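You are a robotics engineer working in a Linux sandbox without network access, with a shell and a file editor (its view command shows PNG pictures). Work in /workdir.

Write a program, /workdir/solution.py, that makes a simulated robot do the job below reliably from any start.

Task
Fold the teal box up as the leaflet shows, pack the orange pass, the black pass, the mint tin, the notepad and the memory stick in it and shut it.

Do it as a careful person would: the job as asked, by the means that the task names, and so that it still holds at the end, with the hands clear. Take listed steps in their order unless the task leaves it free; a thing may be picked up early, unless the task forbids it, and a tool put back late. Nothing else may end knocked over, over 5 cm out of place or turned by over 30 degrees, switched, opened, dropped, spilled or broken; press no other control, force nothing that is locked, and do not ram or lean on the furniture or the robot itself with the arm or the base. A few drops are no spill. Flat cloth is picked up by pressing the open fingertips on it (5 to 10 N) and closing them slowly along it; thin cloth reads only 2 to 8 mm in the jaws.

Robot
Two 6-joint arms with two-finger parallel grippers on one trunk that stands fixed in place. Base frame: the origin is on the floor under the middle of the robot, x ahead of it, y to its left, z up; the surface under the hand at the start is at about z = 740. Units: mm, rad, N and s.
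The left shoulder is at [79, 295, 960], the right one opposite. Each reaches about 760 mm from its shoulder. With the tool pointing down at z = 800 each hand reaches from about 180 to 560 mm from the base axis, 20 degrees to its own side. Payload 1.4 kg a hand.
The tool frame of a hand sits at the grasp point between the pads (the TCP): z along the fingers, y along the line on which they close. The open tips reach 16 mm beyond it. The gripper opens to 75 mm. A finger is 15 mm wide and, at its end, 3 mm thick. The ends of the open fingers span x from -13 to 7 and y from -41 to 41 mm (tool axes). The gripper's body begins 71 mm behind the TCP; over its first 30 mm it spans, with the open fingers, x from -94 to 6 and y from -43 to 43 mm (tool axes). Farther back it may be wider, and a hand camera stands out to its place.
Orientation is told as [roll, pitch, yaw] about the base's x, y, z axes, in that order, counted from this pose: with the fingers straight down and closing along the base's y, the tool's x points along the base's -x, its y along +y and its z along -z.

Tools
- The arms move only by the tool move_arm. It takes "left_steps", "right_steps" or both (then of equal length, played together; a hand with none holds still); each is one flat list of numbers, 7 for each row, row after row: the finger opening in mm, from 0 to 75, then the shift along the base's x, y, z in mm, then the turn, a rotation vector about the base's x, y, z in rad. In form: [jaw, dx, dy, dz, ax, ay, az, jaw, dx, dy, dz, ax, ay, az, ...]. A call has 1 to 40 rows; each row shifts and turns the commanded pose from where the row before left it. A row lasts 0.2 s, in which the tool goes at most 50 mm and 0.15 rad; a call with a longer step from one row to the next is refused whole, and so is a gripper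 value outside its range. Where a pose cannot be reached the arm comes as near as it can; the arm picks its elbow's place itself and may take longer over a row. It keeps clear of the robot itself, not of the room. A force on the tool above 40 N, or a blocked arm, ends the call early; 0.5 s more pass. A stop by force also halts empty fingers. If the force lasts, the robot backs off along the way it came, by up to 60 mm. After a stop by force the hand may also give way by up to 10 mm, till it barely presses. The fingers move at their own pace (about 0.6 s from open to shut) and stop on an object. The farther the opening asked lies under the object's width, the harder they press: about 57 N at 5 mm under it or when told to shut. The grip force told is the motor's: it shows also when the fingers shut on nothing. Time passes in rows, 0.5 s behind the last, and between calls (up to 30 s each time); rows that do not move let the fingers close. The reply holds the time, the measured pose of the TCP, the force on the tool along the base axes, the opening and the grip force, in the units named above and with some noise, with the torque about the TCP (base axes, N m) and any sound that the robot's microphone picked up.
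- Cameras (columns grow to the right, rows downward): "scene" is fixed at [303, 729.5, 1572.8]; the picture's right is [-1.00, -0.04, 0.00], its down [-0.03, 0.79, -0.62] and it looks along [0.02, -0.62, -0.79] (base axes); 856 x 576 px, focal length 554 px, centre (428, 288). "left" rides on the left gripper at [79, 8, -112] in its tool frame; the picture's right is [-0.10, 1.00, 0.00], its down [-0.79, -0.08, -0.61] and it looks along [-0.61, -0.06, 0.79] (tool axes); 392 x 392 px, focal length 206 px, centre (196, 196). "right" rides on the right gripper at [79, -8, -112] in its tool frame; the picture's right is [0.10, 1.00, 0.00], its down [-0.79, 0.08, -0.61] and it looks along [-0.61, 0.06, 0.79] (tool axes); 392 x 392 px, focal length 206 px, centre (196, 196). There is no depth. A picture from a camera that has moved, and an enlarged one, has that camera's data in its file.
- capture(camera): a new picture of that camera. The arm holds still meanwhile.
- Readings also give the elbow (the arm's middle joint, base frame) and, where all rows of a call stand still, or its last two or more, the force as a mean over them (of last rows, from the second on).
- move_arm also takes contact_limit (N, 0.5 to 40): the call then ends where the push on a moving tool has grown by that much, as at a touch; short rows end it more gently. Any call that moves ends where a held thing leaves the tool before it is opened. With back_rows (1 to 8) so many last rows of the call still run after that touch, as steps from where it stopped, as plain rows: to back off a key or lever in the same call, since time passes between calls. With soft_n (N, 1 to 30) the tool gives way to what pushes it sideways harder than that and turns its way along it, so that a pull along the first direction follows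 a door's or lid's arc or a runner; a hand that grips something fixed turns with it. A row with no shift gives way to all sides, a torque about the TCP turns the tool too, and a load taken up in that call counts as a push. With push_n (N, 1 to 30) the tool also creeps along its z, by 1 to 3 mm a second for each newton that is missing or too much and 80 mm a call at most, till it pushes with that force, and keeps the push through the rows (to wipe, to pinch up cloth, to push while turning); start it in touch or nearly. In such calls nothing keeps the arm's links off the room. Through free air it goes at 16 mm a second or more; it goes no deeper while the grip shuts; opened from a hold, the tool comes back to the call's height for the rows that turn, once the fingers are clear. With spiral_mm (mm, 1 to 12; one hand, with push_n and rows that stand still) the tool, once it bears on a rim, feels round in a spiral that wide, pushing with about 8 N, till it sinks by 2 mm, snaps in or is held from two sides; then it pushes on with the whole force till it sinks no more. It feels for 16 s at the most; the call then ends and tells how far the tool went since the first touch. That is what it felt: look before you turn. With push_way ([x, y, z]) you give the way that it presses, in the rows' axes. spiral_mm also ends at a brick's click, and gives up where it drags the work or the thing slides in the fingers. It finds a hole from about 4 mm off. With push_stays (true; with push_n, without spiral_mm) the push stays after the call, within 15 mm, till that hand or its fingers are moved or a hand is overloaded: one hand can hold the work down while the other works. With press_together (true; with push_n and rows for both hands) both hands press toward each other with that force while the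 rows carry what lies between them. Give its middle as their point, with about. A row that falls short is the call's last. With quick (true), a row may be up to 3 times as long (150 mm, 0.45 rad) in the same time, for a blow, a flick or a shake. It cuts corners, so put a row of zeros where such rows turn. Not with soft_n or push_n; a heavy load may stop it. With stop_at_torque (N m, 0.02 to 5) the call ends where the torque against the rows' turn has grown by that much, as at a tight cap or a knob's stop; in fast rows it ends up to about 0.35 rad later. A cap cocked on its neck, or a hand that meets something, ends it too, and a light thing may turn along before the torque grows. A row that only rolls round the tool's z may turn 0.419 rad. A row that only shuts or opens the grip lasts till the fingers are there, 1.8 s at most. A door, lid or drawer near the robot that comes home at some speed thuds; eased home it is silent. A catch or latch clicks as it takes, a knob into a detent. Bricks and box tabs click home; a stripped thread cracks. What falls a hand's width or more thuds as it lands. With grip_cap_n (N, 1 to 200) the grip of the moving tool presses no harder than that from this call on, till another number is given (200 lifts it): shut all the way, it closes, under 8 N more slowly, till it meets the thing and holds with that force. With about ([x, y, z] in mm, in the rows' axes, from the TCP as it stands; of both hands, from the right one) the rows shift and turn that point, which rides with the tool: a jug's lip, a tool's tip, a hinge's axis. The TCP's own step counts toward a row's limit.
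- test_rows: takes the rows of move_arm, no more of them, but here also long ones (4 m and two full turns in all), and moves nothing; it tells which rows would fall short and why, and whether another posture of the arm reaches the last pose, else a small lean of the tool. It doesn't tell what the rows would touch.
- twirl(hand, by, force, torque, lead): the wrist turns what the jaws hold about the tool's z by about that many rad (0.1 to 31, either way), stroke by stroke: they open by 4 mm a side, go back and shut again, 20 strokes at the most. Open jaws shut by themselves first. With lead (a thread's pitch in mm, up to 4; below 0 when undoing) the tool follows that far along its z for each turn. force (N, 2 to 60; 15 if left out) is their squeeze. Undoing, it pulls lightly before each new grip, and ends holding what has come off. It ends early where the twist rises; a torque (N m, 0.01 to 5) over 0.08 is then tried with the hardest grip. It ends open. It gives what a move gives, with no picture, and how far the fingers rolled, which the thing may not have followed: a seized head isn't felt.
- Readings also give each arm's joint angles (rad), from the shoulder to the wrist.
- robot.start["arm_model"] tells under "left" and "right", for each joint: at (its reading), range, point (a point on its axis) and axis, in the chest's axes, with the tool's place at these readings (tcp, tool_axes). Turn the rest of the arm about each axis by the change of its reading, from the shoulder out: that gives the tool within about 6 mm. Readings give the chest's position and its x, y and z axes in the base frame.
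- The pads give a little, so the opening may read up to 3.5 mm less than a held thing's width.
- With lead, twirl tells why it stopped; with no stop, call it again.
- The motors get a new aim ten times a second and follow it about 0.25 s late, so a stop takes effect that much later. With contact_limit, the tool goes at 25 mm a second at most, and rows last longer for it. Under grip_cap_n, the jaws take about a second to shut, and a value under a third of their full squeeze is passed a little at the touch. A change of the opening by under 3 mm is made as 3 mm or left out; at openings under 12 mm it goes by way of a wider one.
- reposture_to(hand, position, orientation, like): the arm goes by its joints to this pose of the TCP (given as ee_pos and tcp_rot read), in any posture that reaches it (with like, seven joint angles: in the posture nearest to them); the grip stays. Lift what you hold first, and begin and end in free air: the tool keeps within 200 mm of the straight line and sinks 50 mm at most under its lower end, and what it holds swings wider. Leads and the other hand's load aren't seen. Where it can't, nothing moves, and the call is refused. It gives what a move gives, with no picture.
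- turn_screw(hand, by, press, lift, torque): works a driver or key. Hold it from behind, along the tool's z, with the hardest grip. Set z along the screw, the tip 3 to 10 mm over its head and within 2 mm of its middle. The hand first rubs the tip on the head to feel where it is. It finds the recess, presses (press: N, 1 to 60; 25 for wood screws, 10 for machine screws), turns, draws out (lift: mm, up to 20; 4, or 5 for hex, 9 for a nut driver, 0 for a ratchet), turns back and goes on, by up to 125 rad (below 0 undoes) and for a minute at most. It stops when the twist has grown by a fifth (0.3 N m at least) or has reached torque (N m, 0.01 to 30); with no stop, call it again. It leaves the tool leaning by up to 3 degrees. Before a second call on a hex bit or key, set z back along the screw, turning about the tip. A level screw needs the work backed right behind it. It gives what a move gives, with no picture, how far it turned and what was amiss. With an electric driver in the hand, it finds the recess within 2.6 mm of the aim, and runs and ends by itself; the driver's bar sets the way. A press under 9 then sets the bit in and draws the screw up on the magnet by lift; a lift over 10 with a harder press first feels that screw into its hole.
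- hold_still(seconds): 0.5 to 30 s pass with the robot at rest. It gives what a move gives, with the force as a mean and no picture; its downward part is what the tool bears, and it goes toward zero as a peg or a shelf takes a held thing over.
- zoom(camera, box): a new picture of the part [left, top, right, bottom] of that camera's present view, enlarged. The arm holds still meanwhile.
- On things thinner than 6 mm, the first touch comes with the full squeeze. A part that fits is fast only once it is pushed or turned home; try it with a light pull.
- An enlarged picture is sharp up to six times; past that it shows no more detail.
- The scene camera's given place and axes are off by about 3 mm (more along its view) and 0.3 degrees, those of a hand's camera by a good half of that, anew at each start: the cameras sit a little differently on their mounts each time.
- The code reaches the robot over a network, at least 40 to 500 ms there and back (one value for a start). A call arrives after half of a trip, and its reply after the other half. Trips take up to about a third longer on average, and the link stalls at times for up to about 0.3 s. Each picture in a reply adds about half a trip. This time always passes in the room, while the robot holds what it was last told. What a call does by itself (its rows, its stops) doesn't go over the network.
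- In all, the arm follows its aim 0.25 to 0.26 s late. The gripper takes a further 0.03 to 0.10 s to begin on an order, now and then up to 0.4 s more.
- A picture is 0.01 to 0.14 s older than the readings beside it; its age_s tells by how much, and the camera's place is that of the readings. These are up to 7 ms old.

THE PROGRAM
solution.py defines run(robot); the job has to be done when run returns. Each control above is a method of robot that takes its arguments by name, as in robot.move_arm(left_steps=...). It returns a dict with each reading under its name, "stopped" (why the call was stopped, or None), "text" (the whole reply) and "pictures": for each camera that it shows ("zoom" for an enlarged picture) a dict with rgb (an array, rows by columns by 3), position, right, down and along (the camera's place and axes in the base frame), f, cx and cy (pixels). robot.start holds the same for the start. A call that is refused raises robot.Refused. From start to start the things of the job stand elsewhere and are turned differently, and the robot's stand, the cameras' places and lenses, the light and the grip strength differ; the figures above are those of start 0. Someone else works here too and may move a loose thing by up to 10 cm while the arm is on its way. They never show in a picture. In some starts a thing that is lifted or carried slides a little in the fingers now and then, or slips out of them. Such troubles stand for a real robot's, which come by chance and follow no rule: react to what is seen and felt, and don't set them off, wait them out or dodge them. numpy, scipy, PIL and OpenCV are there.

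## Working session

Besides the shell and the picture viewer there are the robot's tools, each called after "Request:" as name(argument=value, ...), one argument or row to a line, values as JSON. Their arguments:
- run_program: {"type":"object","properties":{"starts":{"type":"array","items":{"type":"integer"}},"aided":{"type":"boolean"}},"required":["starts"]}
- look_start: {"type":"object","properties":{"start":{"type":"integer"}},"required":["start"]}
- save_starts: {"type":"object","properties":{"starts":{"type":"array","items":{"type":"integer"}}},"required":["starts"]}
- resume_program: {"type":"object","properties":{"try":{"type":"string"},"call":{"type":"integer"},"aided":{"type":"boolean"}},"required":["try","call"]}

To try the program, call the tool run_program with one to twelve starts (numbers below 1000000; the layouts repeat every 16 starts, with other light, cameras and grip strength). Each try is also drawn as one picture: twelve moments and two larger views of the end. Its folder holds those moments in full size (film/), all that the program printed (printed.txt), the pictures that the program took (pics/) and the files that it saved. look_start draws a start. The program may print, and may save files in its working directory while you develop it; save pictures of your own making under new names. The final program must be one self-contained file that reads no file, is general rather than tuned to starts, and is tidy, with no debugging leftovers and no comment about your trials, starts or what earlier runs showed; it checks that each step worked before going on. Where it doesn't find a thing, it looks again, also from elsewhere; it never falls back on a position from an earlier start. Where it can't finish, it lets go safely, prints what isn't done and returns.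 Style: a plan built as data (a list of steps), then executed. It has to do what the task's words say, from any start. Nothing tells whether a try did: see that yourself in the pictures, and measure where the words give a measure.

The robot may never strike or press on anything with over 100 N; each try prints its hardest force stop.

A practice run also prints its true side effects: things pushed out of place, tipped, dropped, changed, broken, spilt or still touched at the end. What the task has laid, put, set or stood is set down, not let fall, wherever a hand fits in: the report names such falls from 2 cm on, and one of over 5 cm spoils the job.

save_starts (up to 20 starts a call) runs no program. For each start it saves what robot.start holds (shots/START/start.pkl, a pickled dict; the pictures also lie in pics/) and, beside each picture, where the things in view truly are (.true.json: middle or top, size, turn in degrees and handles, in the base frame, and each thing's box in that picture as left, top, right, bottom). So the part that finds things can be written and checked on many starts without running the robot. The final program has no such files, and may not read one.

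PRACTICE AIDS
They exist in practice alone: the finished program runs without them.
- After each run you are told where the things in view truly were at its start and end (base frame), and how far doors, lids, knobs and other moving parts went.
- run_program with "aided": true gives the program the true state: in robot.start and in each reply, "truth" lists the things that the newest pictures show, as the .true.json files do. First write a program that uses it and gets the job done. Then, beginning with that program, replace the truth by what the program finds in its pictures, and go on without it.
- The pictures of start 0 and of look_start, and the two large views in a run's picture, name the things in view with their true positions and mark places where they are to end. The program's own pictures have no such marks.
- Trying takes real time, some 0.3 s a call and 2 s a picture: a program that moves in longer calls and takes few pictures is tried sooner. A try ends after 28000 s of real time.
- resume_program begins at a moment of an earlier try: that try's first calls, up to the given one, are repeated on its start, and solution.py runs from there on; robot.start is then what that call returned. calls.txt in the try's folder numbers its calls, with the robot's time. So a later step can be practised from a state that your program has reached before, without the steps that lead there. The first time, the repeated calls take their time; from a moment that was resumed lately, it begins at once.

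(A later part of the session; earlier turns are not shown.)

```bash
cd /workdir/dev; cat box.py room.py moves.py
```

```text
# ---------------------------------------------------------------- the box

def _mirrored(half):
    return half + [(x, -y) for x, y in half[::-1]]


_SIDE = _mirrored([(0, 88.3), (52.5, 88.3)])
_EAR = [(0, 23.8), (59.4, 23.8), (59.4, -14), (39.2, -23.8), (0, -23.8)]
_WING = [(0, 80), (10, 77.7), (19.5, 71.7), (27, 62.7), (36, 47.2), (44.2, 32.2), (44.2, -61.5), (0, -78.5)]
_flip = lambda outline: [(x, -y) for x, y in outline[::-1]]
# Each panel: its parent, the middle of its crease and its heading in the parent's axes, and its outline in its own
# axes (x away from the crease, z toward the inside of the box).
PANELS = {
    "floor": (None, (0, 0), 0, _mirrored([(-106.6, 91.6), (106.6, 91.6)])),
    "left side": ("floor", (-106.6, 0), 180, _SIDE),
    "right side": ("floor", (106.6, 0), 0, _SIDE),
    "left front ear": ("left side", (26.7, 88.3), 90, _EAR),
    "right front ear": ("right side", (26.7, -88.3), -90, _flip(_EAR)),
    "left back ear": ("left side", (26.7, -88.3), -90, _flip(_EAR)),
    "right back ear": ("right side", (26.7, 88.3), 90, _EAR),
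    "front wall": ("floor", (0, -91.6), -90, _mirrored([(0, 108), (53.4, 108)])),
    "wall top": ("front wall", (53.4, 0), 0, _mirrored([(0, 103.5), (6.7, 103.5)])),
    "inner wall": ("wall top", (6.7, 0), 0, _mirrored([(0, 103.5), (50.3, 100.3)])),
    "back wall": ("floor", (0, 91.7), 90, _mirrored([(0, 108), (52.8, 108)])),
    "lid": ("back wall", (52.8, 0), 0, _mirrored([(0, 102), (173.2, 102)])),
    "left lid wing": ("lid", (86.7, 102), 90, _WING),
    "right lid wing": ("lid", (86.7, -102), -90, _flip(_WING)),
    "lid flap": ("lid", (173.2, 0), 0, _mirrored([(0, 97.3), (43.8, 85.2)])),
}
NAMES = list(PANELS)
BOUNDS = np.array([[[*np.min(p[3], 0), -CARD / 2], [*np.max(p[3], 0), CARD / 2]] for p in PANELS.values()])
LENGTH = dict(zip(NAMES, BOUNDS[:, 1, 0]))


class Box:
    """Where the box stands, and how far each crease is folded (degrees)."""

    def __init__(self, frame, angles=None):
        self.frame = frame
        self.angles = dict.fromkeys(NAMES, 0.0) | (angles or {})
        self.creases, self.poses = {}, {}
        for name, (parent, (x, y), heading, _) in PANELS.items():
            base = self.poses[parent] if parent else frame @ pose((0, 0, CARD / 2))
            self.creases[name] = base @ pose((x, y, 0), rot((0, 0, np.radians(heading))))
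            self.poses[name] = self.creases[name] @ pose(r=rot((0, -np.radians(self.angles[name]), 0)))

    def folded(self, angles):
        return Box(self.frame, self.angles | angles)

    def distances(self, points):
        """From each point to each panel."""
        poses = np.array(list(self.poses.values()))
        local = np.einsum("...pj,pjk->...pk", points[..., None, :] - poses[:, :3, 3], poses[:, :3, :3])
        return np.linalg.norm(local - np.clip(local, BOUNDS[:, 0], BOUNDS[:, 1]), axis=-1)


def rest_after(peak):
    """The angle to which a crease springs back."""
    return np.interp(peak, (14, 130, 150, 170), (0, 69.5, 84, 92))


def moment(box, name, angle):
    """What it takes (N mm) to hold a crease at an angle."""
    low, high = BOUNDS[NAMES.index(name), :, 1]
    return 0.023 * (high - low) * (angle - max(box.angles[name], rest_after(angle)))


def sprung(box, loaded):
    """The box after a load is gone."""
    return box.folded({name: max(box.angles[name], rest_after(angle)) for name, angle in loaded.angles.items()})

# ---------------------------------------------------------------- keeping clear

FINGER_BALLS = np.array([(x, z, r) for z, r, xs in ((13, 2.5, (-3, 3)), (3, 3, (-11, -4, 3)), (-10, 5, (-23, -10, 2)),
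                         (-25, 8, (-36, -18, 0)), (-42, 11, (-55, -30, -4)), (-55, 14, (-88, -62, -35, -7))) for x in xs])
HAND_BALLS = np.array([(x, y, -74, 17) for x in (-81, -43, -5) for y in (-52, -18, 18, 52)]
                      + [(-44.5, 0, z, 32) for z in (-105, -140, -175)] + [(-85, 0, -100, 14)]
                      + [(x, 0, -125, 9) for x in (0, 25, 50)] + [(84, 0, -122, 24)])
FINGERS = 2 * len(FINGER_BALLS)
RADII = np.r_[FINGER_BALLS[:, 2], FINGER_BALLS[:, 2], HAND_BALLS[:, 3], 38, 42, [36] * 5, 48]
# The closed fingers' edges: x and half thickness at each z of the tool.
_Z = np.arange(16, -56, -2.0)
FINGER_EDGES = np.array([(x, side * np.interp(-z, (-16, 0, 15, 40, 55), (3, 6, 12, 22, 30)), z) for z in _Z for side in (-1, 1)
                         for x in (6.5, -np.interp(-z, (-16, 0, 20, 40, 55), (6, 18, 38, 60, 100)))])


def posture(arm, poses):
    """For true poses: the joint angles, how far they lie inside their ranges, and the elbow, wrist joint and wrist."""
    r = poses[..., :3, :3]
    wrist = poses[..., :3, 3] - r @ vec(44.1, 0, 166.3)
    d = wrist - vec(60, 300 * arm.side, 960) - arm.errors[6:9]
    bearing = np.arctan2(d[..., 1], d[..., 0])
    out = np.stack([np.cos(bearing), np.sin(bearing), 0 * bearing], -1)
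    across = (np.cross((0, 0, 1), out)[..., None, :] @ r)[..., 0, :]
    pitch = np.arctan2((out * r[..., 2]).sum(-1), r[..., 2, 2]) % (2 * np.pi)
    x, z = np.hypot(d[..., 0], d[..., 1]) - 20 - 74 * np.sin(pitch), d[..., 2] - 74 * np.cos(pitch)
    fold = (x ** 2 + z ** 2 - 264 ** 2 - 252.2 ** 2) / (2 * 264 * 252.2)
    bend = np.arccos(np.clip(fold, -1, 1))
    upper = np.arctan2(x, z) - np.arctan2(252.2 * np.sin(bend), 264 + 252.2 * np.cos(bend))
    q = np.stack([-arm.side * bearing, upper, bend + 0.24, pitch - upper - bend - 0.24,
                  np.pi / 2 + arm.side * np.arcsin(across[..., 2]), -arm.side * np.arctan2(across[..., 0], across[..., 1])], -1)
    low, high = arm.chain.range.T
    inside = np.minimum(q - arm.errors[:6] - low, high - q + arm.errors[:6]).min(-1)
    inside = np.minimum(inside, np.where(fold < 1, bend - 0.45, 0.55 - fold))
    along = lambda angle: out * np.sin(angle)[..., None] + vec(0, 0, 1) * np.cos(angle)[..., None]
    joint = wrist - 74 * along(pitch)
    return q, inside, (joint - 252.2 * along(upper + bend), joint, wrist, along(pitch + np.pi / 2))


def balls(arm, poses, jaw):
    """The middles of balls that fill the hand and the forearm, and how far the joints lie inside their ranges."""
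    x, z, r = FINGER_BALLS.T
    local = np.r_[np.c_[x, jaw / 2 + r, z], np.c_[x, -jaw / 2 - r, z], HAND_BALLS[:, :3]]
    hand = poses[..., None, :3, 3] + local @ np.swapaxes(poses[..., :3, :3], -1, -2)
    _, inside, (elbow, joint, wrist, normal) = posture(arm, poses)
    links = [wrist - 45 * normal] + [joint + (elbow - joint) * k / 6 for k in range(7)]
    return np.concatenate([hand, np.stack(links, -2)], -2), inside


def ordered(arm, point, jaw):
    """The balls where the controller takes the hand to be: it sees the command, which lies beyond a pushing hand."""
    q = posture(arm, point.pose)[0] - arm.errors[:6]
    return balls(arm, arm.chain.forward(q + arm.effort(q, point.push) / Arm.STIFFNESS)[0], jaw)


def apart(a, b):
    """The least gap between two hands' balls, over all their poses."""
    square = (a ** 2).sum(-1)[..., None] + (b ** 2).sum(-1)[..., None, :] - 2 * a @ np.swapaxes(b, -1, -2)
    return (np.sqrt(np.maximum(square, 0)) - RADII[:, None] - RADII).min()


def off_stand(centres):
    return np.hypot(np.maximum(centres[..., 0] - 140, 0), np.maximum(centres[..., 2] - 880, 0)) - 18 - RADII


class Room:
    """What the hands have to keep clear of. A score of 1 is ample room; below 0 they touch."""

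    def __init__(self, box):
        self.box = box
        self.far = np.inf
        self.things = {}

    def score(self, centres, inside, box=None, touched=(), low=False):
        """For each pose of a hand; touched names what its fingers are meant to meet."""
        x, y, z = np.moveaxis(centres, -1, 0)
        shoulder = np.hypot(np.hypot(x - 60, np.abs(y) - 300), np.maximum(np.abs(z - 950) - 50, 0)) - 55
        gaps = (box or self.box).distances(centres) - RADII[:, None]
        for name in touched:
            if name in NAMES:
                gaps[..., :FINGERS, NAMES.index(name)] = np.inf
        table = z - TABLE - RADII
        if low:
            table[..., :FINGERS][..., RADII[:FINGERS] < 6] = np.inf
        small = np.where(RADII < 10, 6.0, 14.0)
        terms = [off_stand(centres) / 25, (shoulder - RADII) / 45, gaps.min(-1) / small, table / small,
                 ((self.far - x) * 0.85 + 0.53 * (z - TABLE) - RADII) / 20]
        for name, (centre, radius) in self.things.items():
            if name not in touched:
                flat = np.maximum(np.hypot(x - centre[0], y - centre[1]) - radius, 0)
                terms.append((np.hypot(flat, np.maximum(z - TABLE - 20, 0)) - RADII) / small)
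        self.terms = [float(inside.min() / 0.3)] + [float(t.min()) for t in terms]
        return np.minimum(np.min(terms, (0, -1)), inside / 0.3)

# ---------------------------------------------------------------- choosing and making moves

class Trouble(Exception):
    """A step can't go on as planned."""


class Stroke:
    """One way for a hand to do something, as named lists of points."""

    def __init__(self, hand, jaw, touched, dislike, **parts):
        self.hand, self.jaw, self.touched, self.dislike = hand, jaw, touched, dislike
        self.__dict__.update(parts)
        self.points = sum(parts.values(), [])
        self.poses = np.array([point.pose for point in self.points])


def grid(*values):
    return itertools.product(*values)


def touching(box, name, r, tip, way):
    """The pose in which the closed fingers, slid back along way from the place tip, just touch a panel."""
    edges = FINGER_EDGES @ r.T
    origin = tip - r[:, 2] * 16
    origin[2] = tip[2] - edges[:, 2].min()
    panel = inv(box.poses[name])
    d = panel[:3, :3] @ way
    t = (BOUNDS[NAMES.index(name)][:, None] - put(panel, origin + edges)) / np.where(np.abs(d) < 1e-6, 1e-6, d)
    enter, leave = t.min(0).max(1), t.max(0).min(1)
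    return pose(origin + way * (leave[enter < leave].max() if (enter < leave).any() else 0), r)


class Hands:
    """Picks among ways to do a thing the one with the most room, and takes the hands there."""

    def __init__(self, body, room):
        self.body, self.room, self.arm = body, room, body.arm

    def rate(self, strokes, keep=40):
        """The best strokes that leave room, each with its balls and its score."""
        for s in strokes:
            s.score = min(posture(self.arm[s.hand], s.poses)[1].min() / 0.3, 1) - s.dislike
        rated = []
        for s in sorted(strokes, key=lambda s: -s.score):
            if s.score < -0.5 or len(rated) >= keep and s.score <= rated[keep - 1].score:
                break
            s.balls, inside = map(np.array, zip(*[balls(self.arm[s.hand], p.pose, p.jaw or s.jaw) for p in s.points]))
            s.room = min(1, *[self.room.score(c, i, p.box, s.touched, True) for c, i, p in zip(s.balls, inside, s.points)])
            if s.room > 0:
                s.ordered, inside = map(np.array, zip(*[ordered(self.arm[s.hand], p, p.jaw or s.jaw) for p in s.points]))
                s.room = min(s.room, inside.min() / 0.1, off_stand(s.ordered).min() / 12)
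            s.score = s.room - s.dislike
            rated = sorted(rated + [s], key=lambda s: -s.score)
        return [s for s in rated[:keep] if s.room > 0]

    def choose(self, works, holds=None, together=False):
        """The best stroke, or the best pair of strokes for the two hands."""
        best = (-np.inf, None)
        for hand in HANDS:
            others = holds and self.rate([s for s in holds if s.hand != hand], 120)
            for work in self.rate([s for s in works if s.hand == hand]):
                if holds is None:
                    best = max(best, (work.score, work), key=lambda b: b[0])
                for hold in others or ():
                    if min(work.room, hold.room) - work.dislike - hold.dislike > best[0]:
                        when = slice(None) if together else 3
                        room = min(work.room, hold.room, apart(work.balls, hold.balls[when]) / 40)
                        room = min(room, (apart(work.ordered, hold.ordered[when]) - 15) / 25) if room > 0 else room
                        if room > 0:
                            best = max(best, (room - work.dislike - hold.dislike, (work, hold)), key=lambda b: b[0])
        if best[1] is None:
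            raise Trouble("no room for the hands")
        say("choose", round(best[0], 2), *[f"{s.hand} {np.array(getattr(s, 'tag', 0)).round()} {s.room:.2f}" for s in (best[1] if holds else [best[1]])])
        return best[1]

    def route(self, hand, start, goal, jaw, other):
        """The best way from one pose to another, past the other hand's balls, and its score."""
        arm = self.arm[hand]
        ends = posture(arm, np.array([start, goal]))[0]
        count = int(max(np.abs(ends[1] - ends[0]).max() / 0.12, np.linalg.norm(gap(start, goal)[:3]) / 30)) + 1
        t = np.linspace(0, 1, count + 1)
        line = np.array([pose(arm.errors[6:9]) @ arm.chain.forward(ends[0] + k * (ends[1] - ends[0]))[0] for k in t])
        line[0], line[-1] = start, goal
        best = (-np.inf, None)
        for k, (back, aside, up) in enumerate(DETOURS):
            path = line.copy()
            path[:, :3, 3] += np.minimum(1.3 * np.sin(np.pi * t), 1)[:, None] * vec(-back, aside * arm.side, up)
            centres, inside = balls(arm, path, jaw)
            room = np.minimum(self.room.score(centres, inside), [apart(c, other) / 40 for c in centres])
            wanted = min(1, room[0], room[-1])
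            best = max(best, (room.min() - 0.03 * k, list(path[1:])), key=lambda b: b[0])
            if room.min() > wanted - 0.1:
                break
        return best

    def arrive(self, goals, jaws=None):
        """Takes the hands to these poses, one after the other, by way of their resting places where that is safer."""
        jaws = {hand: arm.jaw for hand, arm in self.arm.items()} | (jaws or {})
        direct = list(goals.items())
        plans = [direct, direct[::-1]] + [[(hand, PARK[hand])] + order for order in (direct, direct[::-1]) for hand in goals]
        best = (-np.inf, None)
        for plan in plans[::len(goals) % 2 + 1]:
            where, legs = {hand: arm.goal for hand, arm in self.arm.items()}, []
            for hand, goal in plan:
                other = HANDS[hand == "left"]
                blocking = balls(self.arm[other], where[other], max(jaws[other], self.arm[other].jaw))[0]
                legs.append((*self.route(hand, where[hand], goal, max(jaws[hand], self.arm[hand].jaw), blocking), hand))
                where[hand] = goal
            best = max(best, (min(leg[0] for leg in legs) - 0.05 * len(legs), legs), key=lambda b: b[0])
            if best[0] > 0.5:
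                break
        if best[0] < 0.3: say("route", round(best[0], 2))
        for _, path, hand in best[1]:
            self.arm[hand].trim = np.zeros(6)
            self.follow(hand, [Point(step, pace=48, jaw=jaws[hand]) for step in path], grip_cap_n=200)

    def alone(self, work):
        """Takes one hand to the start of its stroke and the other out of the way."""
        other = HANDS[work.hand == "left"]
        away = {other: PARK[other]} if np.linalg.norm(gap(self.arm[other].goal, PARK[other])[:3]) > 30 else {}
        self.arrive(away | {work.hand: work.poses[0]}, {work.hand: work.jaw})

    @staticmethod
    def must(stopped):
        if stopped:
            raise Trouble(f"the arm was stopped ({stopped})")

    def follow(self, hand, points, **options):
        self.must(self.body.go(hand, *points, **options))

    def lag(self, hand):
        arm = self.arm[hand]
        return put(arm.goal, TIP) - put(arm.now(), TIP)

    def trace(self, hand, point, within=np.inf):
        """Goes to a point, and makes up for what the fingertips fell short along its way."""
        for _ in range(5):
            self.follow(hand, [point])
            short = self.lag(hand) @ point.way
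            if np.isfinite(within) and short < within:
                break
            self.arm[hand].trim[:3] += point.way * np.clip(0.8 * short, -5, 8)
            if short < within:
                break
        return short

    def retreat(self):
        """Takes the pushes off and lifts both hands clear, after a step went wrong."""
        for hand, arm in sorted(self.arm.items(), key=lambda item: -item[1].push[2]):
            arm.trim = np.zeros(6)
            still = Point(arm.goal, jaw=min(arm.width + 16, 75) if arm.width > 1 else arm.jaw)
            self.body.go(hand, *[still] * 4, still.hover(110))
        for hand in HANDS:
            self.body.anchor(hand)

    def relax(self, hand, points):
        self.arm[hand].trim = np.zeros(6)
        self.follow(hand, points)


DETOURS = [(0, 0, 0), (0, 0, 50), (40, 0, 100), (0, 90, 40), (40, 90, 110), (60, 0, 170), (50, 180, 90), (80, 120, 190)]
```

```bash
cd /workdir/dev; cat folds.py
```

```text
# ---------------------------------------------------------------- folding

CHAINS = {"front wall": ("front wall", "wall top", "inner wall"), "back wall": ("back wall", "lid")}


def standing(point, r):
    """The pose in which the closed fingers stand on a point."""
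    return at(point + UP * (16 * r[2, 2] - (FINGER_EDGES @ r[2]).min()), r)


def tiptoe(point, r):
    """The pose in which the lowest edge of the closed fingers stands on a point."""
    heights = FINGER_EDGES @ r[2]
    return at(point, r, np.average(FINGER_EDGES, 0, np.exp(2 * (heights.min() - heights))))


def top_holds(hands, state, press=20, yaws=range(0, 360, 45), leans=(0, 14, 26)):
    """Ways to hold the box down by the top of its front wall."""
    strokes, crease = [], state.creases["front wall"]
    for yaw, lean, along in grid(yaws, leans, (-55, 0, 55)):
        point = Point(tiptoe(put(crease, (-3.6, along, 55.5)), leaning(crease, yaw, -lean, 0)), -press * UP, 8, state)
        strokes.append(Stroke(None, 0, CHAINS["front wall"], lean / 300, come=[point.hover(100), point.clear(9 * UP), point.clear(FREE, 3)], press=[point],
                              leave=[point.clear(FREE, 8), point.clear(9 * UP), point.hover(100)]))
        strokes[-1].tag = (yaw, lean, along)
    return for_both(strokes)


def holds(hands, name, spots, states, push, drag=0.0):
    """Ways to press on a flat panel with the closed fingertips while the box goes through some states."""
    strokes = []
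    for (hand, arm), (x, y, dislike) in grid(hands.arm.items(), spots):
        places = np.array([put(state.poses[name], (x, y, CARD / 2)) for state in states])
        ways = [FREE] + [unit(step) for step in np.diff(places, axis=0)]
        for yaw, (lean, toward) in grid((-90, -45, 0, 45, 90), [(0, 0)] + list(grid((18, 34), (-70, -25, 25, 70)))):
            press = [Point(standing(p, tool(bearing(arm, p) + yaw, lean, bearing(arm, p) + toward)), push + drag * way, 8, state, way)
                     for p, way, state in zip(places, ways, states)]
            first, last = press[0], press[-1]
            strokes.append(Stroke(hand, 0, [name], dislike + lean / 400, come=[first.hover(), first.clear(9 * UP), first.clear(FREE, 3)],
                                  press=press, leave=[last.clear(FREE, 8), last.clear(9 * UP), last.hover()]))
            strokes[-1].tag = (x, y, yaw, lean, toward)
    return strokes


def pin_spots(name, load, place):
    """Spots on a flat panel from which a press holds it against a lifting load at a place (the panel's axes)."""
    low, high = BOUNDS[NAMES.index(name), :, :2]
    spots = []
    for spot in grid(*[np.linspace(a + 30, b - 30, 4) for a, b in zip(low, high)]):
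        centre = (24 * vec(*spot) - load * place[:2]) / (24 - load)
        margin = min((centre - low).min(), (high - centre).min())
        if margin > 10:
            spots.append((*spot, max(0, 35 - margin) / 150))
    return spots


def for_both(strokes):
    both = [copy.copy(s) for s in strokes for _ in HANDS]
    for s, hand in zip(both, itertools.cycle(HANDS)):
        s.hand = hand
    return both


def leaning(crease, yaw, out, along):
    """The tool turned by yaw in a level crease's axes, its fingers swung outward and along the crease (degrees)."""
    return crease[:3, :3] @ rot((0, -np.radians(out), 0)) @ rot((np.radians(along), 0, 0)) @ tool(yaw)


def take_hold(hands, work, hold):
    hands.arrive({s.hand: s.poses[0] for s in (hold, work)}, {s.hand: s.jaw for s in (hold, work)})
    peek(hands)
    hands.follow(hold.hand, hold.come[1:] + (hold.press if hold.jaw else hold.press[:1]), grip_cap_n=20 if hold.jaw else 200)
    hands.follow(work.hand, work.come[1:])


def let_go(hands, work, hold):
    hands.relax(work.hand, work.leave)
    hands.relax(hold.hand, hold.leave)


class Straddle:
    """Open fingers over a short panel: one stands on its parent, back from the crease, the other moves the panel."""

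    def __init__(self, box, name, yaw, lean, along):
        self.box, self.name, self.yaw, self.lean, self.along = box, name, yaw, lean, along
        self.names = (name, "inner wall") if name == "wall top" else (name,)
        self.length = sum(LENGTH[name] for name in self.names)
        self.back = min(9, 63 - self.length)

    def angle(self):
        return sum(self.box.angles[name] for name in self.names)

    def point(self, back, swing, width, angle=None, press=22.0, thrust=0.0, squeeze=0.0, rock=0.0):
        crease = self.box.creases[self.name]
        r = leaning(crease, self.yaw, swing, self.lean + rock)
        heel = vec(-np.clip(20 * r[2, 0] * np.cos(np.radians(swing)), -6, 6), -np.sign(r[:, 1] @ crease[:3, 0]) * (width / 2 + 3), 16)
        state = self.box if angle is None else self.box.folded(dict.fromkeys(self.names, angle / len(self.names)))
        return Point(at(put(crease, (-back - 3, self.along, CARD / 2)), r, heel), -press * UP - thrust * crease[:3, 0], 8,
                     state, None, width - squeeze)

    def land(self, back, width):
        first = self.point(back, -3.5, width)
        return [first.clear(8 * UP), first.clear(FREE, 3), first]

    def pry(self, back, width, rest):
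        """Lifts the panel by the grip of one pad on its edge."""
        return [self.point(back, swing, width, rest + swing + 6, thrust=3, squeeze=7) for swing in np.linspace(-3, 29, 7)]

    def rocking(self, back, width):
        """Lets the gripped edge walk up the pad."""
        return [self.point(back, -2, width, thrust=2, squeeze=10, rock=rock) for rock in (4, 8, 8, 0, -8, -8, 0, 8, 8, 0, -8, -8, 0, 0)]

    def over(self, back, angle):
        """The point at which the moving finger has pushed the panel past upright to an angle."""
        a = np.radians(angle)
        arc = np.degrees(np.arctan2(0.65 * back * np.sin(a) - CARD * np.cos(a), back + 0.65 * back * np.cos(a)))
        swing = min(angle - 90, 30, arc if angle > 130 else 90)
        width = (CARD / 2 * (1 + np.cos(a)) + back * np.sin(a)) / np.sin(a - np.radians(swing))
        return self.point(back, swing, width, angle, squeeze=2)

    def release(self, back, swing, width, jaw):
        opening = [self.point(back, swing, w, press=16) for w in np.linspace(width, jaw, int(max(jaw - width, 0)) // 9 + 2)[1:]]
        return opening + opening[-1:] + [opening[-1].clear(FREE, 8), opening[-1].clear(8 * UP)]


def fold_strokes(box, name, peak):
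    strokes = []
    for yaw, lean, along in grid((-90, 90), (-12, 0, 12), (-40, 0, 40) if name != "wall top" else (-15, 0, 15)):
        hand = Straddle(box, name, yaw, lean, along)
        jaw = min(hand.length + 22, 75)
        land = hand.land(hand.back, jaw)
        turn = [hand.pry(hand.back, jaw - 13, 0)[-1], hand.over(12, 120)]
        turn += [hand.over(44, 125), hand.over(44, peak)] if peak > 120 else []
        strokes.append(Stroke(None, jaw, [PANELS[name][0], *hand.names], abs(lean) / 30 + abs(along) / 1000,
                              come=[land[0].hover(), land[0], land[2]], turn=turn, leave=[hand.point(12, 5, 75, 70).hover(80)]))
        strokes[-1].straddle, strokes[-1].tag = hand, (yaw, lean, along)
    return for_both(strokes)


def fold(hands, name, peak, enough):
    """Folds a short panel with one hand, in a few strokes."""
    work = hands.choose(fold_strokes(hands.room.box, name, peak))
    hand, arm, fingers = work.hand, hands.arm[work.hand], work.straddle
    def rep(what):
        t = inv(fingers.box.creases[name]) @ arm.now()
        s = np.sign(t[0, 1])
        say(what, *[tangle(n) for n in fingers.names], 'w', arm.width, 'G', hands.body.reply[hand+'_grip_force'], 'a', np.degrees(np.arctan2(t[0, 2], -t[2, 2])).round(), 'in', put(t, (0, -s * arm.width / 2, 16)).round(),
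            'F', arm.force.round(), tstate()[5:17],tstate()[26:30])

    hands.alone(work)
    peek(hands, hand)
    for _ in range(6):
        rest = fingers.angle()
        span = fingers.length * np.cos(np.radians(rest))
        if rest < 52:
            back = min(63 - span, 9 if rest < 5 else 14)
            jaw = min(back + span + 13, 75)
            grip = fingers.point(back, -3.5, span + back, thrust=3, squeeze=8)
            hands.follow(hand, fingers.land(back, jaw) + [grip] * 4, grip_cap_n=15)
            rep('grip')
            for _ in range(4 if rest > 5 else 0):
                before = arm.width
                if before < back + 0.78 * fingers.length:
                    break
                hands.follow(hand, fingers.rocking(back, before))
                rep('rock')
            if arm.width < back + 0.78 * fingers.length:
                hands.follow(hand, [fingers.point(back, -2, width, thrust=2, squeeze=5) for width in np.arange(arm.width, back + 3, -4)])
                rep('shut')
            hands.follow(hand, fingers.pry(back, arm.width, rest))
            rep('pry')
            hands.follow(hand, fingers.release(back, 29, arm.width, jaw))
        else:
            back = min(46, 66 - span)
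            over = [fingers.over(back, angle) for angle in np.arange(peak, 89, -6)]
            closing = [fingers.point(back, 0, width, squeeze=1) for width in np.arange(70, back + 2, -5)]
            hands.follow(hand, fingers.land(back, 75) + closing + over[::-1] + over[:1] * 2, grip_cap_n=18)
            rep('over')
            hands.follow(hand, over[1::2] + fingers.release(back, 0, back + 2, 75))
        from_truth(hands, False); fingers.box = hands.room.box
        say('rest', fingers.angle())
        if fingers.angle() > enough:
            break
    hands.follow(hand, [Point(arm.goal).hover(90)])


def floor_holds(hands, states, press=14):
    return holds(hands, "floor", pin_spots("floor", 0, FREE), states, -press * UP)


def wall_holds(box, name, press=6):
    """Ways to hold a side wall between the jaws."""
    strokes = []
    for yaw, tilt, along in grid((-90, 90), (-32, -16, 0, 16, 32), (-70, -50, 50, 70) if "side" in name else (-25, 0, 25)):
        r = leaning(box.creases[name], yaw, box.angles[name] - 90, tilt)
        grip = Point(at(put(box.poses[name], (26, along, 0)), r), box=box, pace=10)
        strokes.append(Stroke(None, 26, CHAINS.get(name, [name]), abs(tilt) / 400, come=[grip.hover(80), grip, grip], leave=[grip._replace(jaw=26)] * 4 + [grip.hover(80)],
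                              press=[grip._replace(jaw=1)] * 6 + [grip._replace(jaw=1, push=-press * UP)]))
        strokes[-1].tag = (yaw, tilt, along)
    return for_both(strokes)


def carrying(state, name, corner, r, along, thrust):
    """The point at which a fingertip, leaning on the crease of a corner, carries a panel by friction."""
    plate = state.poses[name]
    spot = put(state.poses[corner], (0, along, 0)) + 4 * plate[:3, 0] - 2.5 * UP
    spot[2] = max(spot[2], TABLE + 0.5)
    return Point(standing(spot, r), plate[:3, 2] * moment(state.folded({name: 0}), name, state.angles[name]) / LENGTH[name]
                 - thrust * plate[:3, 0], 7, state)


def raise_front(hands, peak):
    """Leans a fingertip on the front wall's top, carries it up, and pushes it upright."""
    box = hands.room.box
    crease, strokes = box.creases["front wall"], []
    start = max(box.angles["front wall"], 0)
    for yaw, tilt, along in grid((-90, 90), (-18, 0, 18), (-25, 0, 25)):
        r = leaning(crease, yaw, -30, tilt)
        lift = [carrying(box.folded({"front wall": angle}), "front wall", "inner wall", r, along, 9) for angle in np.r_[start, np.arange(start, 45, 10)]]
        push = pushing(box.folded({"front wall": 55}), "front wall", peak, r, (42, along), 4)
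        first, last = lift[0].clear(32 * crease[:3, 0]), push[0].clear(28 * crease[:3, 0])._replace(box=sprung(box, push[-1].box))
        strokes.append(Stroke(None, 0, CHAINS["front wall"], abs(tilt) / 100, come=[first.hover(), first.clear(8 * UP), first.clear(FREE, 3)],
                              push=lift + push, leave=[push[1].clear(FREE), last, last.clear(30 * crease[:3, 0] + 70 * UP)]))
        strokes[-1].tag = (yaw, tilt, along)
    work, hold = hands.choose(for_both(strokes), floor_holds(hands, [box, push[-1].box]))
    take_hold(hands, work, hold)
    for p in work.push[:-1]:
        hands.follow(work.hand, [p]); report(hands, "front wall", work.hand)
    hands.trace(work.hand, work.push[-1], 2)
    hands.body.take(hands.body.robot.hold_still(seconds=8))
    report(hands, "front wall", work.hand)
    let_go(hands, work, hold)


def roll_over(hands):
    """Rolls the inner wall over the ears with one finger while the other backs the front wall, and pinches it home."""
    box = hands.room.box
    crease, strokes = box.creases["front wall"], []
    outward = crease[:3, 0]
    front, bend = box.angles["front wall"], box.angles["wall top"] + box.angles["inner wall"]
    # the front wall's angle, the bend of its top, the spot on the inner wall, the tool's lean, the other finger's gap
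    steps = [(front, bend, 22, 25, 70), ((front + 80) / 2, (bend + 80) / 2, 22, 25, 70), (80, 80, 22, 25, 70), (80, 100, 22, 25, 45),
             (87, 100, 22, 22, 4), (89, 118, 28, 15, 2), (90, 135, 33, 8, 2), (90, 148, 40, 2, 1), (90, 153, 46, 0, 0)]
    for yaw, along in grid((-90, 90), (45,)):
        points = []
        side = np.sign(leaning(crease, yaw, 0, 0)[:, 0] @ crease[:3, 1])
        for front, bend, spot, lean, slack in steps:
            state = box.folded({"front wall": front, "wall top": bend / 2, "inner wall": bend / 2})
            r = leaning(crease, yaw, -lean, 0)
            normal = state.poses["inner wall"][:3, 2]
            tip = put(state.poses["inner wall"], (spot, side * along, -CARD / 2))
            edge = 3 * np.clip((110 - bend) / 40, 0, 1)
            width = np.clip(((crease[:3, 3] - tip) @ outward + CARD / 2 + slack) / np.cos(np.radians(lean)), 9, 75)
            heel = vec(-np.clip(20 * r[2, 0], -6, 6), -np.sign(r[:, 1] @ outward) * (width / 2 + edge), 16)
            force = 5 * (bend > 80) * (normal if slack > 10 else normal * (0, 0, 1))
            points.append(Point(at(tip, r, heel), force, 5, state, normal, width))
        home = Point(at(put(crease, (-3.4, side * along, 10)), r, (0, 0, 16)), pace=3, box=state.folded({"wall top": 90, "inner wall": 90}), jaw=6.5)
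        first, last = points[0].clear(14 * outward), home._replace(jaw=30)
        strokes.append(Stroke(None, 75, (*CHAINS["front wall"], "left front ear", "right front ear"), 0, come=[first.hover(125), first], roll=points, pinch=[home],
                              leave=[last] * 4 + [last.hover(90)]))
        strokes[-1].tag = (yaw, side, along); strokes[-1].side = side; strokes[-1].yaw = yaw; strokes[-1].along = along
    work, hold = hands.choose(for_both(strokes), floor_holds(hands, [box, box]))
    take_hold(hands, work, hold)
    def rep(*a): report(hands, "front wall", work.hand, 'w', hands.arm[work.hand].width, 'M', hands.body.reply[work.hand + '_moment'], hands.body.heard, *a)
    hands.follow(work.hand, work.roll, grip_cap_n=20); rep()
    hands.body.heard = ""
    hands.follow(work.hand, work.pinch * 6, grip_cap_n=36); rep()
    checkpoint(f'{SPY.n}', (hands, SPY.scene))
    home = work.pinch[0]
    hands.follow(work.hand, [home._replace(jaw=12)] * 2 + [home] * 4, grip_cap_n=14); rep()
    for tilt in (8, 14, 18, 21, 24, 27, 30, 33, 36):
        r = leaning(crease, work.yaw, 0, work.side * tilt)
        hands.follow(work.hand, [home._replace(pose=at(put(crease, (-3.4, work.side * work.along, 12)), r), push=-UP * tilt / 3)]); rep(tilt, r[2].round(2))
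        snap(hands.body, put(box.frame, (0, -90, 60)), 130)
        if hands.body.heard.count("click") > 1:
            break
    hands.follow(work.hand, [work.pinch[0]._replace(pace=8)])
    let_go(hands, work, hold)
    hands.room.box = work.pinch[0].box


def pushing(box, name, peak, r, spot, count=8):
    """The points at which the closed fingers push a panel round, at a spot of it."""
    points = []
    for angle in np.r_[np.linspace(box.angles[name], peak - 8, count), peak]:
        state = box.folded({name: angle})
        way = state.poses[name][:3, 2]
        force = moment(box, name, angle) / spot[0] + ("side" in name) * np.interp(angle, (135, 150), (0, 11))
        points.append(Point(touching(state, name, r, put(state.poses[name], (*spot, 0)), -way), force * way, 6, state, way))
    return points


def push_strokes(box, name, peak):
    """Ways to push an ear or a raised side round."""
    if "ear" in name:
        options = [(box.frame[:3, :3] @ tool(yaw, *lean), (40, np.sign(box.poses[name][2, 1]) * 4), lean[0] / 150, (yaw, *lean))
                   for yaw, lean in grid(range(0, 360, 45), [(0, 0)] + list(grid((18,), range(0, 360, 45))))]
    else:
        options = [(leaning(box.creases[name], yaw, -lean, tilt), (40, along), abs(tilt) / 150 + abs(lean - 10) / 150, (yaw, lean, tilt, along))
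                   for yaw, lean, tilt, along in grid((-90, -60, 60, 90), (-10, 0, 10, 20), (-18, 0, 18), (-45, 0, 45))]
    strokes = []
    for r, spot, dislike, tag in options:
        push = pushing(box, name, peak, r, spot)
        after = sprung(box, push[-1].box)
        back = pushing(after.folded({name: after.angles[name] - 10}), name, peak, r, spot, 3)[2::-1]
        back = [point.clear(FREE, 10) for point in back]
        first, last = (point.clear(-14 * unit(point.way * (1, 1, 0))) for point in (push[0], back[-1]))
        strokes.append(Stroke(None, 0, [name], dislike, come=[first.hover(85), first], push=push, leave=back + [last, last.hover(85)]))
        strokes[-1].tag = tag
    return for_both(strokes)


def push(hands, name, peak, seconds=0):
    box = hands.room.box
    if "ear" in name:
        held = box.folded({PANELS[name][0]: 85})
        work, hold = hands.choose(push_strokes(held, name, peak), wall_holds(held, PANELS[name][0]))
    else:
        work, hold = hands.choose(push_strokes(box, name, peak), floor_holds(hands, [box, box.folded({name: peak})]))
    take_hold(hands, work, hold)
    hands.follow(work.hand, work.push[:-2])
    hands.trace(work.hand, work.push[-2])
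    hands.trace(work.hand, work.push[-1], 1)
    report(hands, name, work.hand)
    if seconds:
        hands.body.take(hands.body.robot.hold_still(seconds=seconds))
        report(hands, name, work.hand, tangle(PANELS[name][0]), hands.arm[hold.hand].width)
    let_go(hands, work, hold)
    hands.room.box = box.folded({name: rest_after(peak)})


def slide(hands, frame):
    """Slides the box to another place with one hand pressed on its floor and the other on its lid."""
    box = hands.room.box
    middle = pose((0, 110, 0))
    states = [box] + [Box(step @ inv(middle), box.angles) for step in between(box.frame @ middle, frame @ middle, 40, 0.2, 2)]
    pair = hands.choose(holds(hands, "floor", list(grid((-30, 30), (-40, 20), [0])), states, -8 * UP, 4),
                        holds(hands, "lid", list(grid((60, 120), (-30, 30), [0])), states, -8 * UP, 4), together=True)
    hands.arrive({s.hand: s.poses[0] for s in pair}, dict.fromkeys(HANDS, 0))
    hands.must(hands.body.move({s.hand: s.come[1:] + s.press[:1] for s in pair}))
    hands.must(hands.body.move({s.hand: s.press[1:] for s in pair}))
    hands.must(hands.body.move({s.hand: s.leave for s in pair}))
    hands.room.box = states[-1]


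def lid_point(box, r, along, back, lid, down=28):
    """The point at which the closed fingers hold the lid in a state, their tips some way under its end."""
    state = box.folded({"back wall": back, "lid": lid})
    plate = state.poses["lid"]
    normal = plate[:3, 2]
    if back + lid < 90:
        tip, way = put(plate, (LENGTH["lid"], along, 0)) - down * UP, state.frame[:3, 1]
    else:
        tip, way = put(plate, (LENGTH["lid"] - down, along, 0)), -normal
    return Point(touching(state, "lid", r, tip, way), normal, 10, state, normal)


def raise_back(hands):
    """Takes the lid by a wing and draws it up, and the back wall with it."""
    box, strokes = hands.room.box, []
    crease = box.creases["back wall"]
    for wing, last in grid(("left lid wing", "right lid wing"), (12, 24)):
        def point(back, lid, pull):
            state = box.folded({"back wall": back, "lid": lid})
            r = leaning(crease, 180, np.interp(back + lid, (0, 80), (-15, last)), 0)
            spot = put(state.poses[wing], (30, 8 if "left" in wing else -8, 0))
            return Point(at(spot, r, (0, 0, 6)), state.poses["lid"][:3, :3] @ (pull, 0, 2 * (pull > 0)), 8, state, None, 1)
        start = point(box.angles["back wall"], box.angles["lid"], 0)
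        first, end = start._replace(jaw=28), point(30, 0, 0)
        lift = [point(back, 0, 2) for back in (15, 30, 45, 60, 75)]
        away = end._replace(jaw=28)
        strokes.append(Stroke(None, 28, [wing], (24 - last) / 100, come=[first.clear(-60 * first.pose[:3, 2]), first], grip=[start] * 5, lift=lift,
                              lower=[point(60, 0, 0), point(45, 0, 0), end], leave=[away] * 4 + [away.clear(-70 * away.pose[:3, 2])]))
        strokes[-1].tag = (wing[0] == "l", last)
    work, hold = hands.choose(for_both(strokes), holds(hands, "floor", list(grid((-60, 0, 60), (-35, 0), [0])), [box, lift[-1].box], -20 * UP))
    take_hold(hands, work, hold)
    hands.follow(work.hand, work.grip, grip_cap_n=20)
    for p in work.lift + work.lower:
        hands.follow(work.hand, [p]); snap(hands.body, put(box.frame, (0, 60, 80)), 200); say(lstate(), 'lag', hands.lag(work.hand).round(), 'F', hands.arm[work.hand].force.round(), hands.arm[work.hand].width)
    let_go(hands, work, hold)
    hands.room.box = end.box


def lid_test(hands):
    box = hands.room.box
    crease, strokes = box.creases["back wall"], []
    for yaw, lean, tilt, along in grid((-90, 90), (32,), (-18, 0, 18), (-40, 0, 40)):
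        r = leaning(crease, yaw, -lean, tilt)
        swing = [lid_point(box, r, along, *step) for step in ((box.angles["back wall"], box.angles["lid"], 22), (30, 0, 26), (50, 7, 32), (70, 10, 38), (88, 12, 42), (90, 28, 42), (88, 45, 42), (88, 58, 42), (88, 68, 42))]
        shut = [lid_point(box, r, along, *step, 42) for step in ((88, 73), (88, 76), (89, 79), (89, 82), (90, 85), (90, 88), (90, 91))]
        first = swing[0].clear(20 * crease[:3, 0])
        strokes.append(Stroke(None, 0, ["lid", "lid flap"], abs(tilt) / 100, come=[first.clear(30 * crease[:3, 0] + 90 * UP), first], swing=swing + shut[:2]))
        strokes[-1].tag = (yaw, lean, tilt, along); strokes[-1].shut = shut[2:]
    work, hold = hands.choose(for_both(strokes), top_holds(hands, swing[-1].box, 15, (-90, 90), (45,)))
    take_hold(hands, work, hold)
    def rep():
        say(lstate(), 'lag', hands.lag(work.hand).round(), 'F', hands.arm[work.hand].force.round(), hands.body.heard)
    hands.follow(work.hand, work.swing[:5])
    for point in work.swing[5:]:
        hands.follow(work.hand, [point]); peek(hands, hold.hand); rep()
    from_truth(hands)
    checkpoint(f'{SPY.n}', (hands, SPY.scene))
    inward = crease[:3, 0]
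    for shift in (0, 4, 7):
        hands.follow(hold.hand, [hold.press[0].clear(3 * UP + shift * inward, 3)]); peek(hands, hold.hand); rep()
    for point in work.shut[:2]:
        hands.follow(work.hand, [point]); peek(hands, hold.hand); rep()
    hands.follow(hold.hand, [hold.press[0].clear(6 * UP - 10 * inward, 5), hold.press[0].clear(50 * UP - 70 * inward)])
    for point in work.shut[2:] + [work.shut[-1]._replace(push=-f * UP) for f in (5, 10, 15)]:
        hands.follow(work.hand, [point]); peek(hands, hold.hand); rep()
    for up in (0, 10, 25, 60):
        hands.follow(work.hand, [point.clear(up * UP)]); peek(hands, hold.hand); rep()
    hands.body.take(hands.body.robot.hold_still(seconds=10)); from_truth(hands)
```

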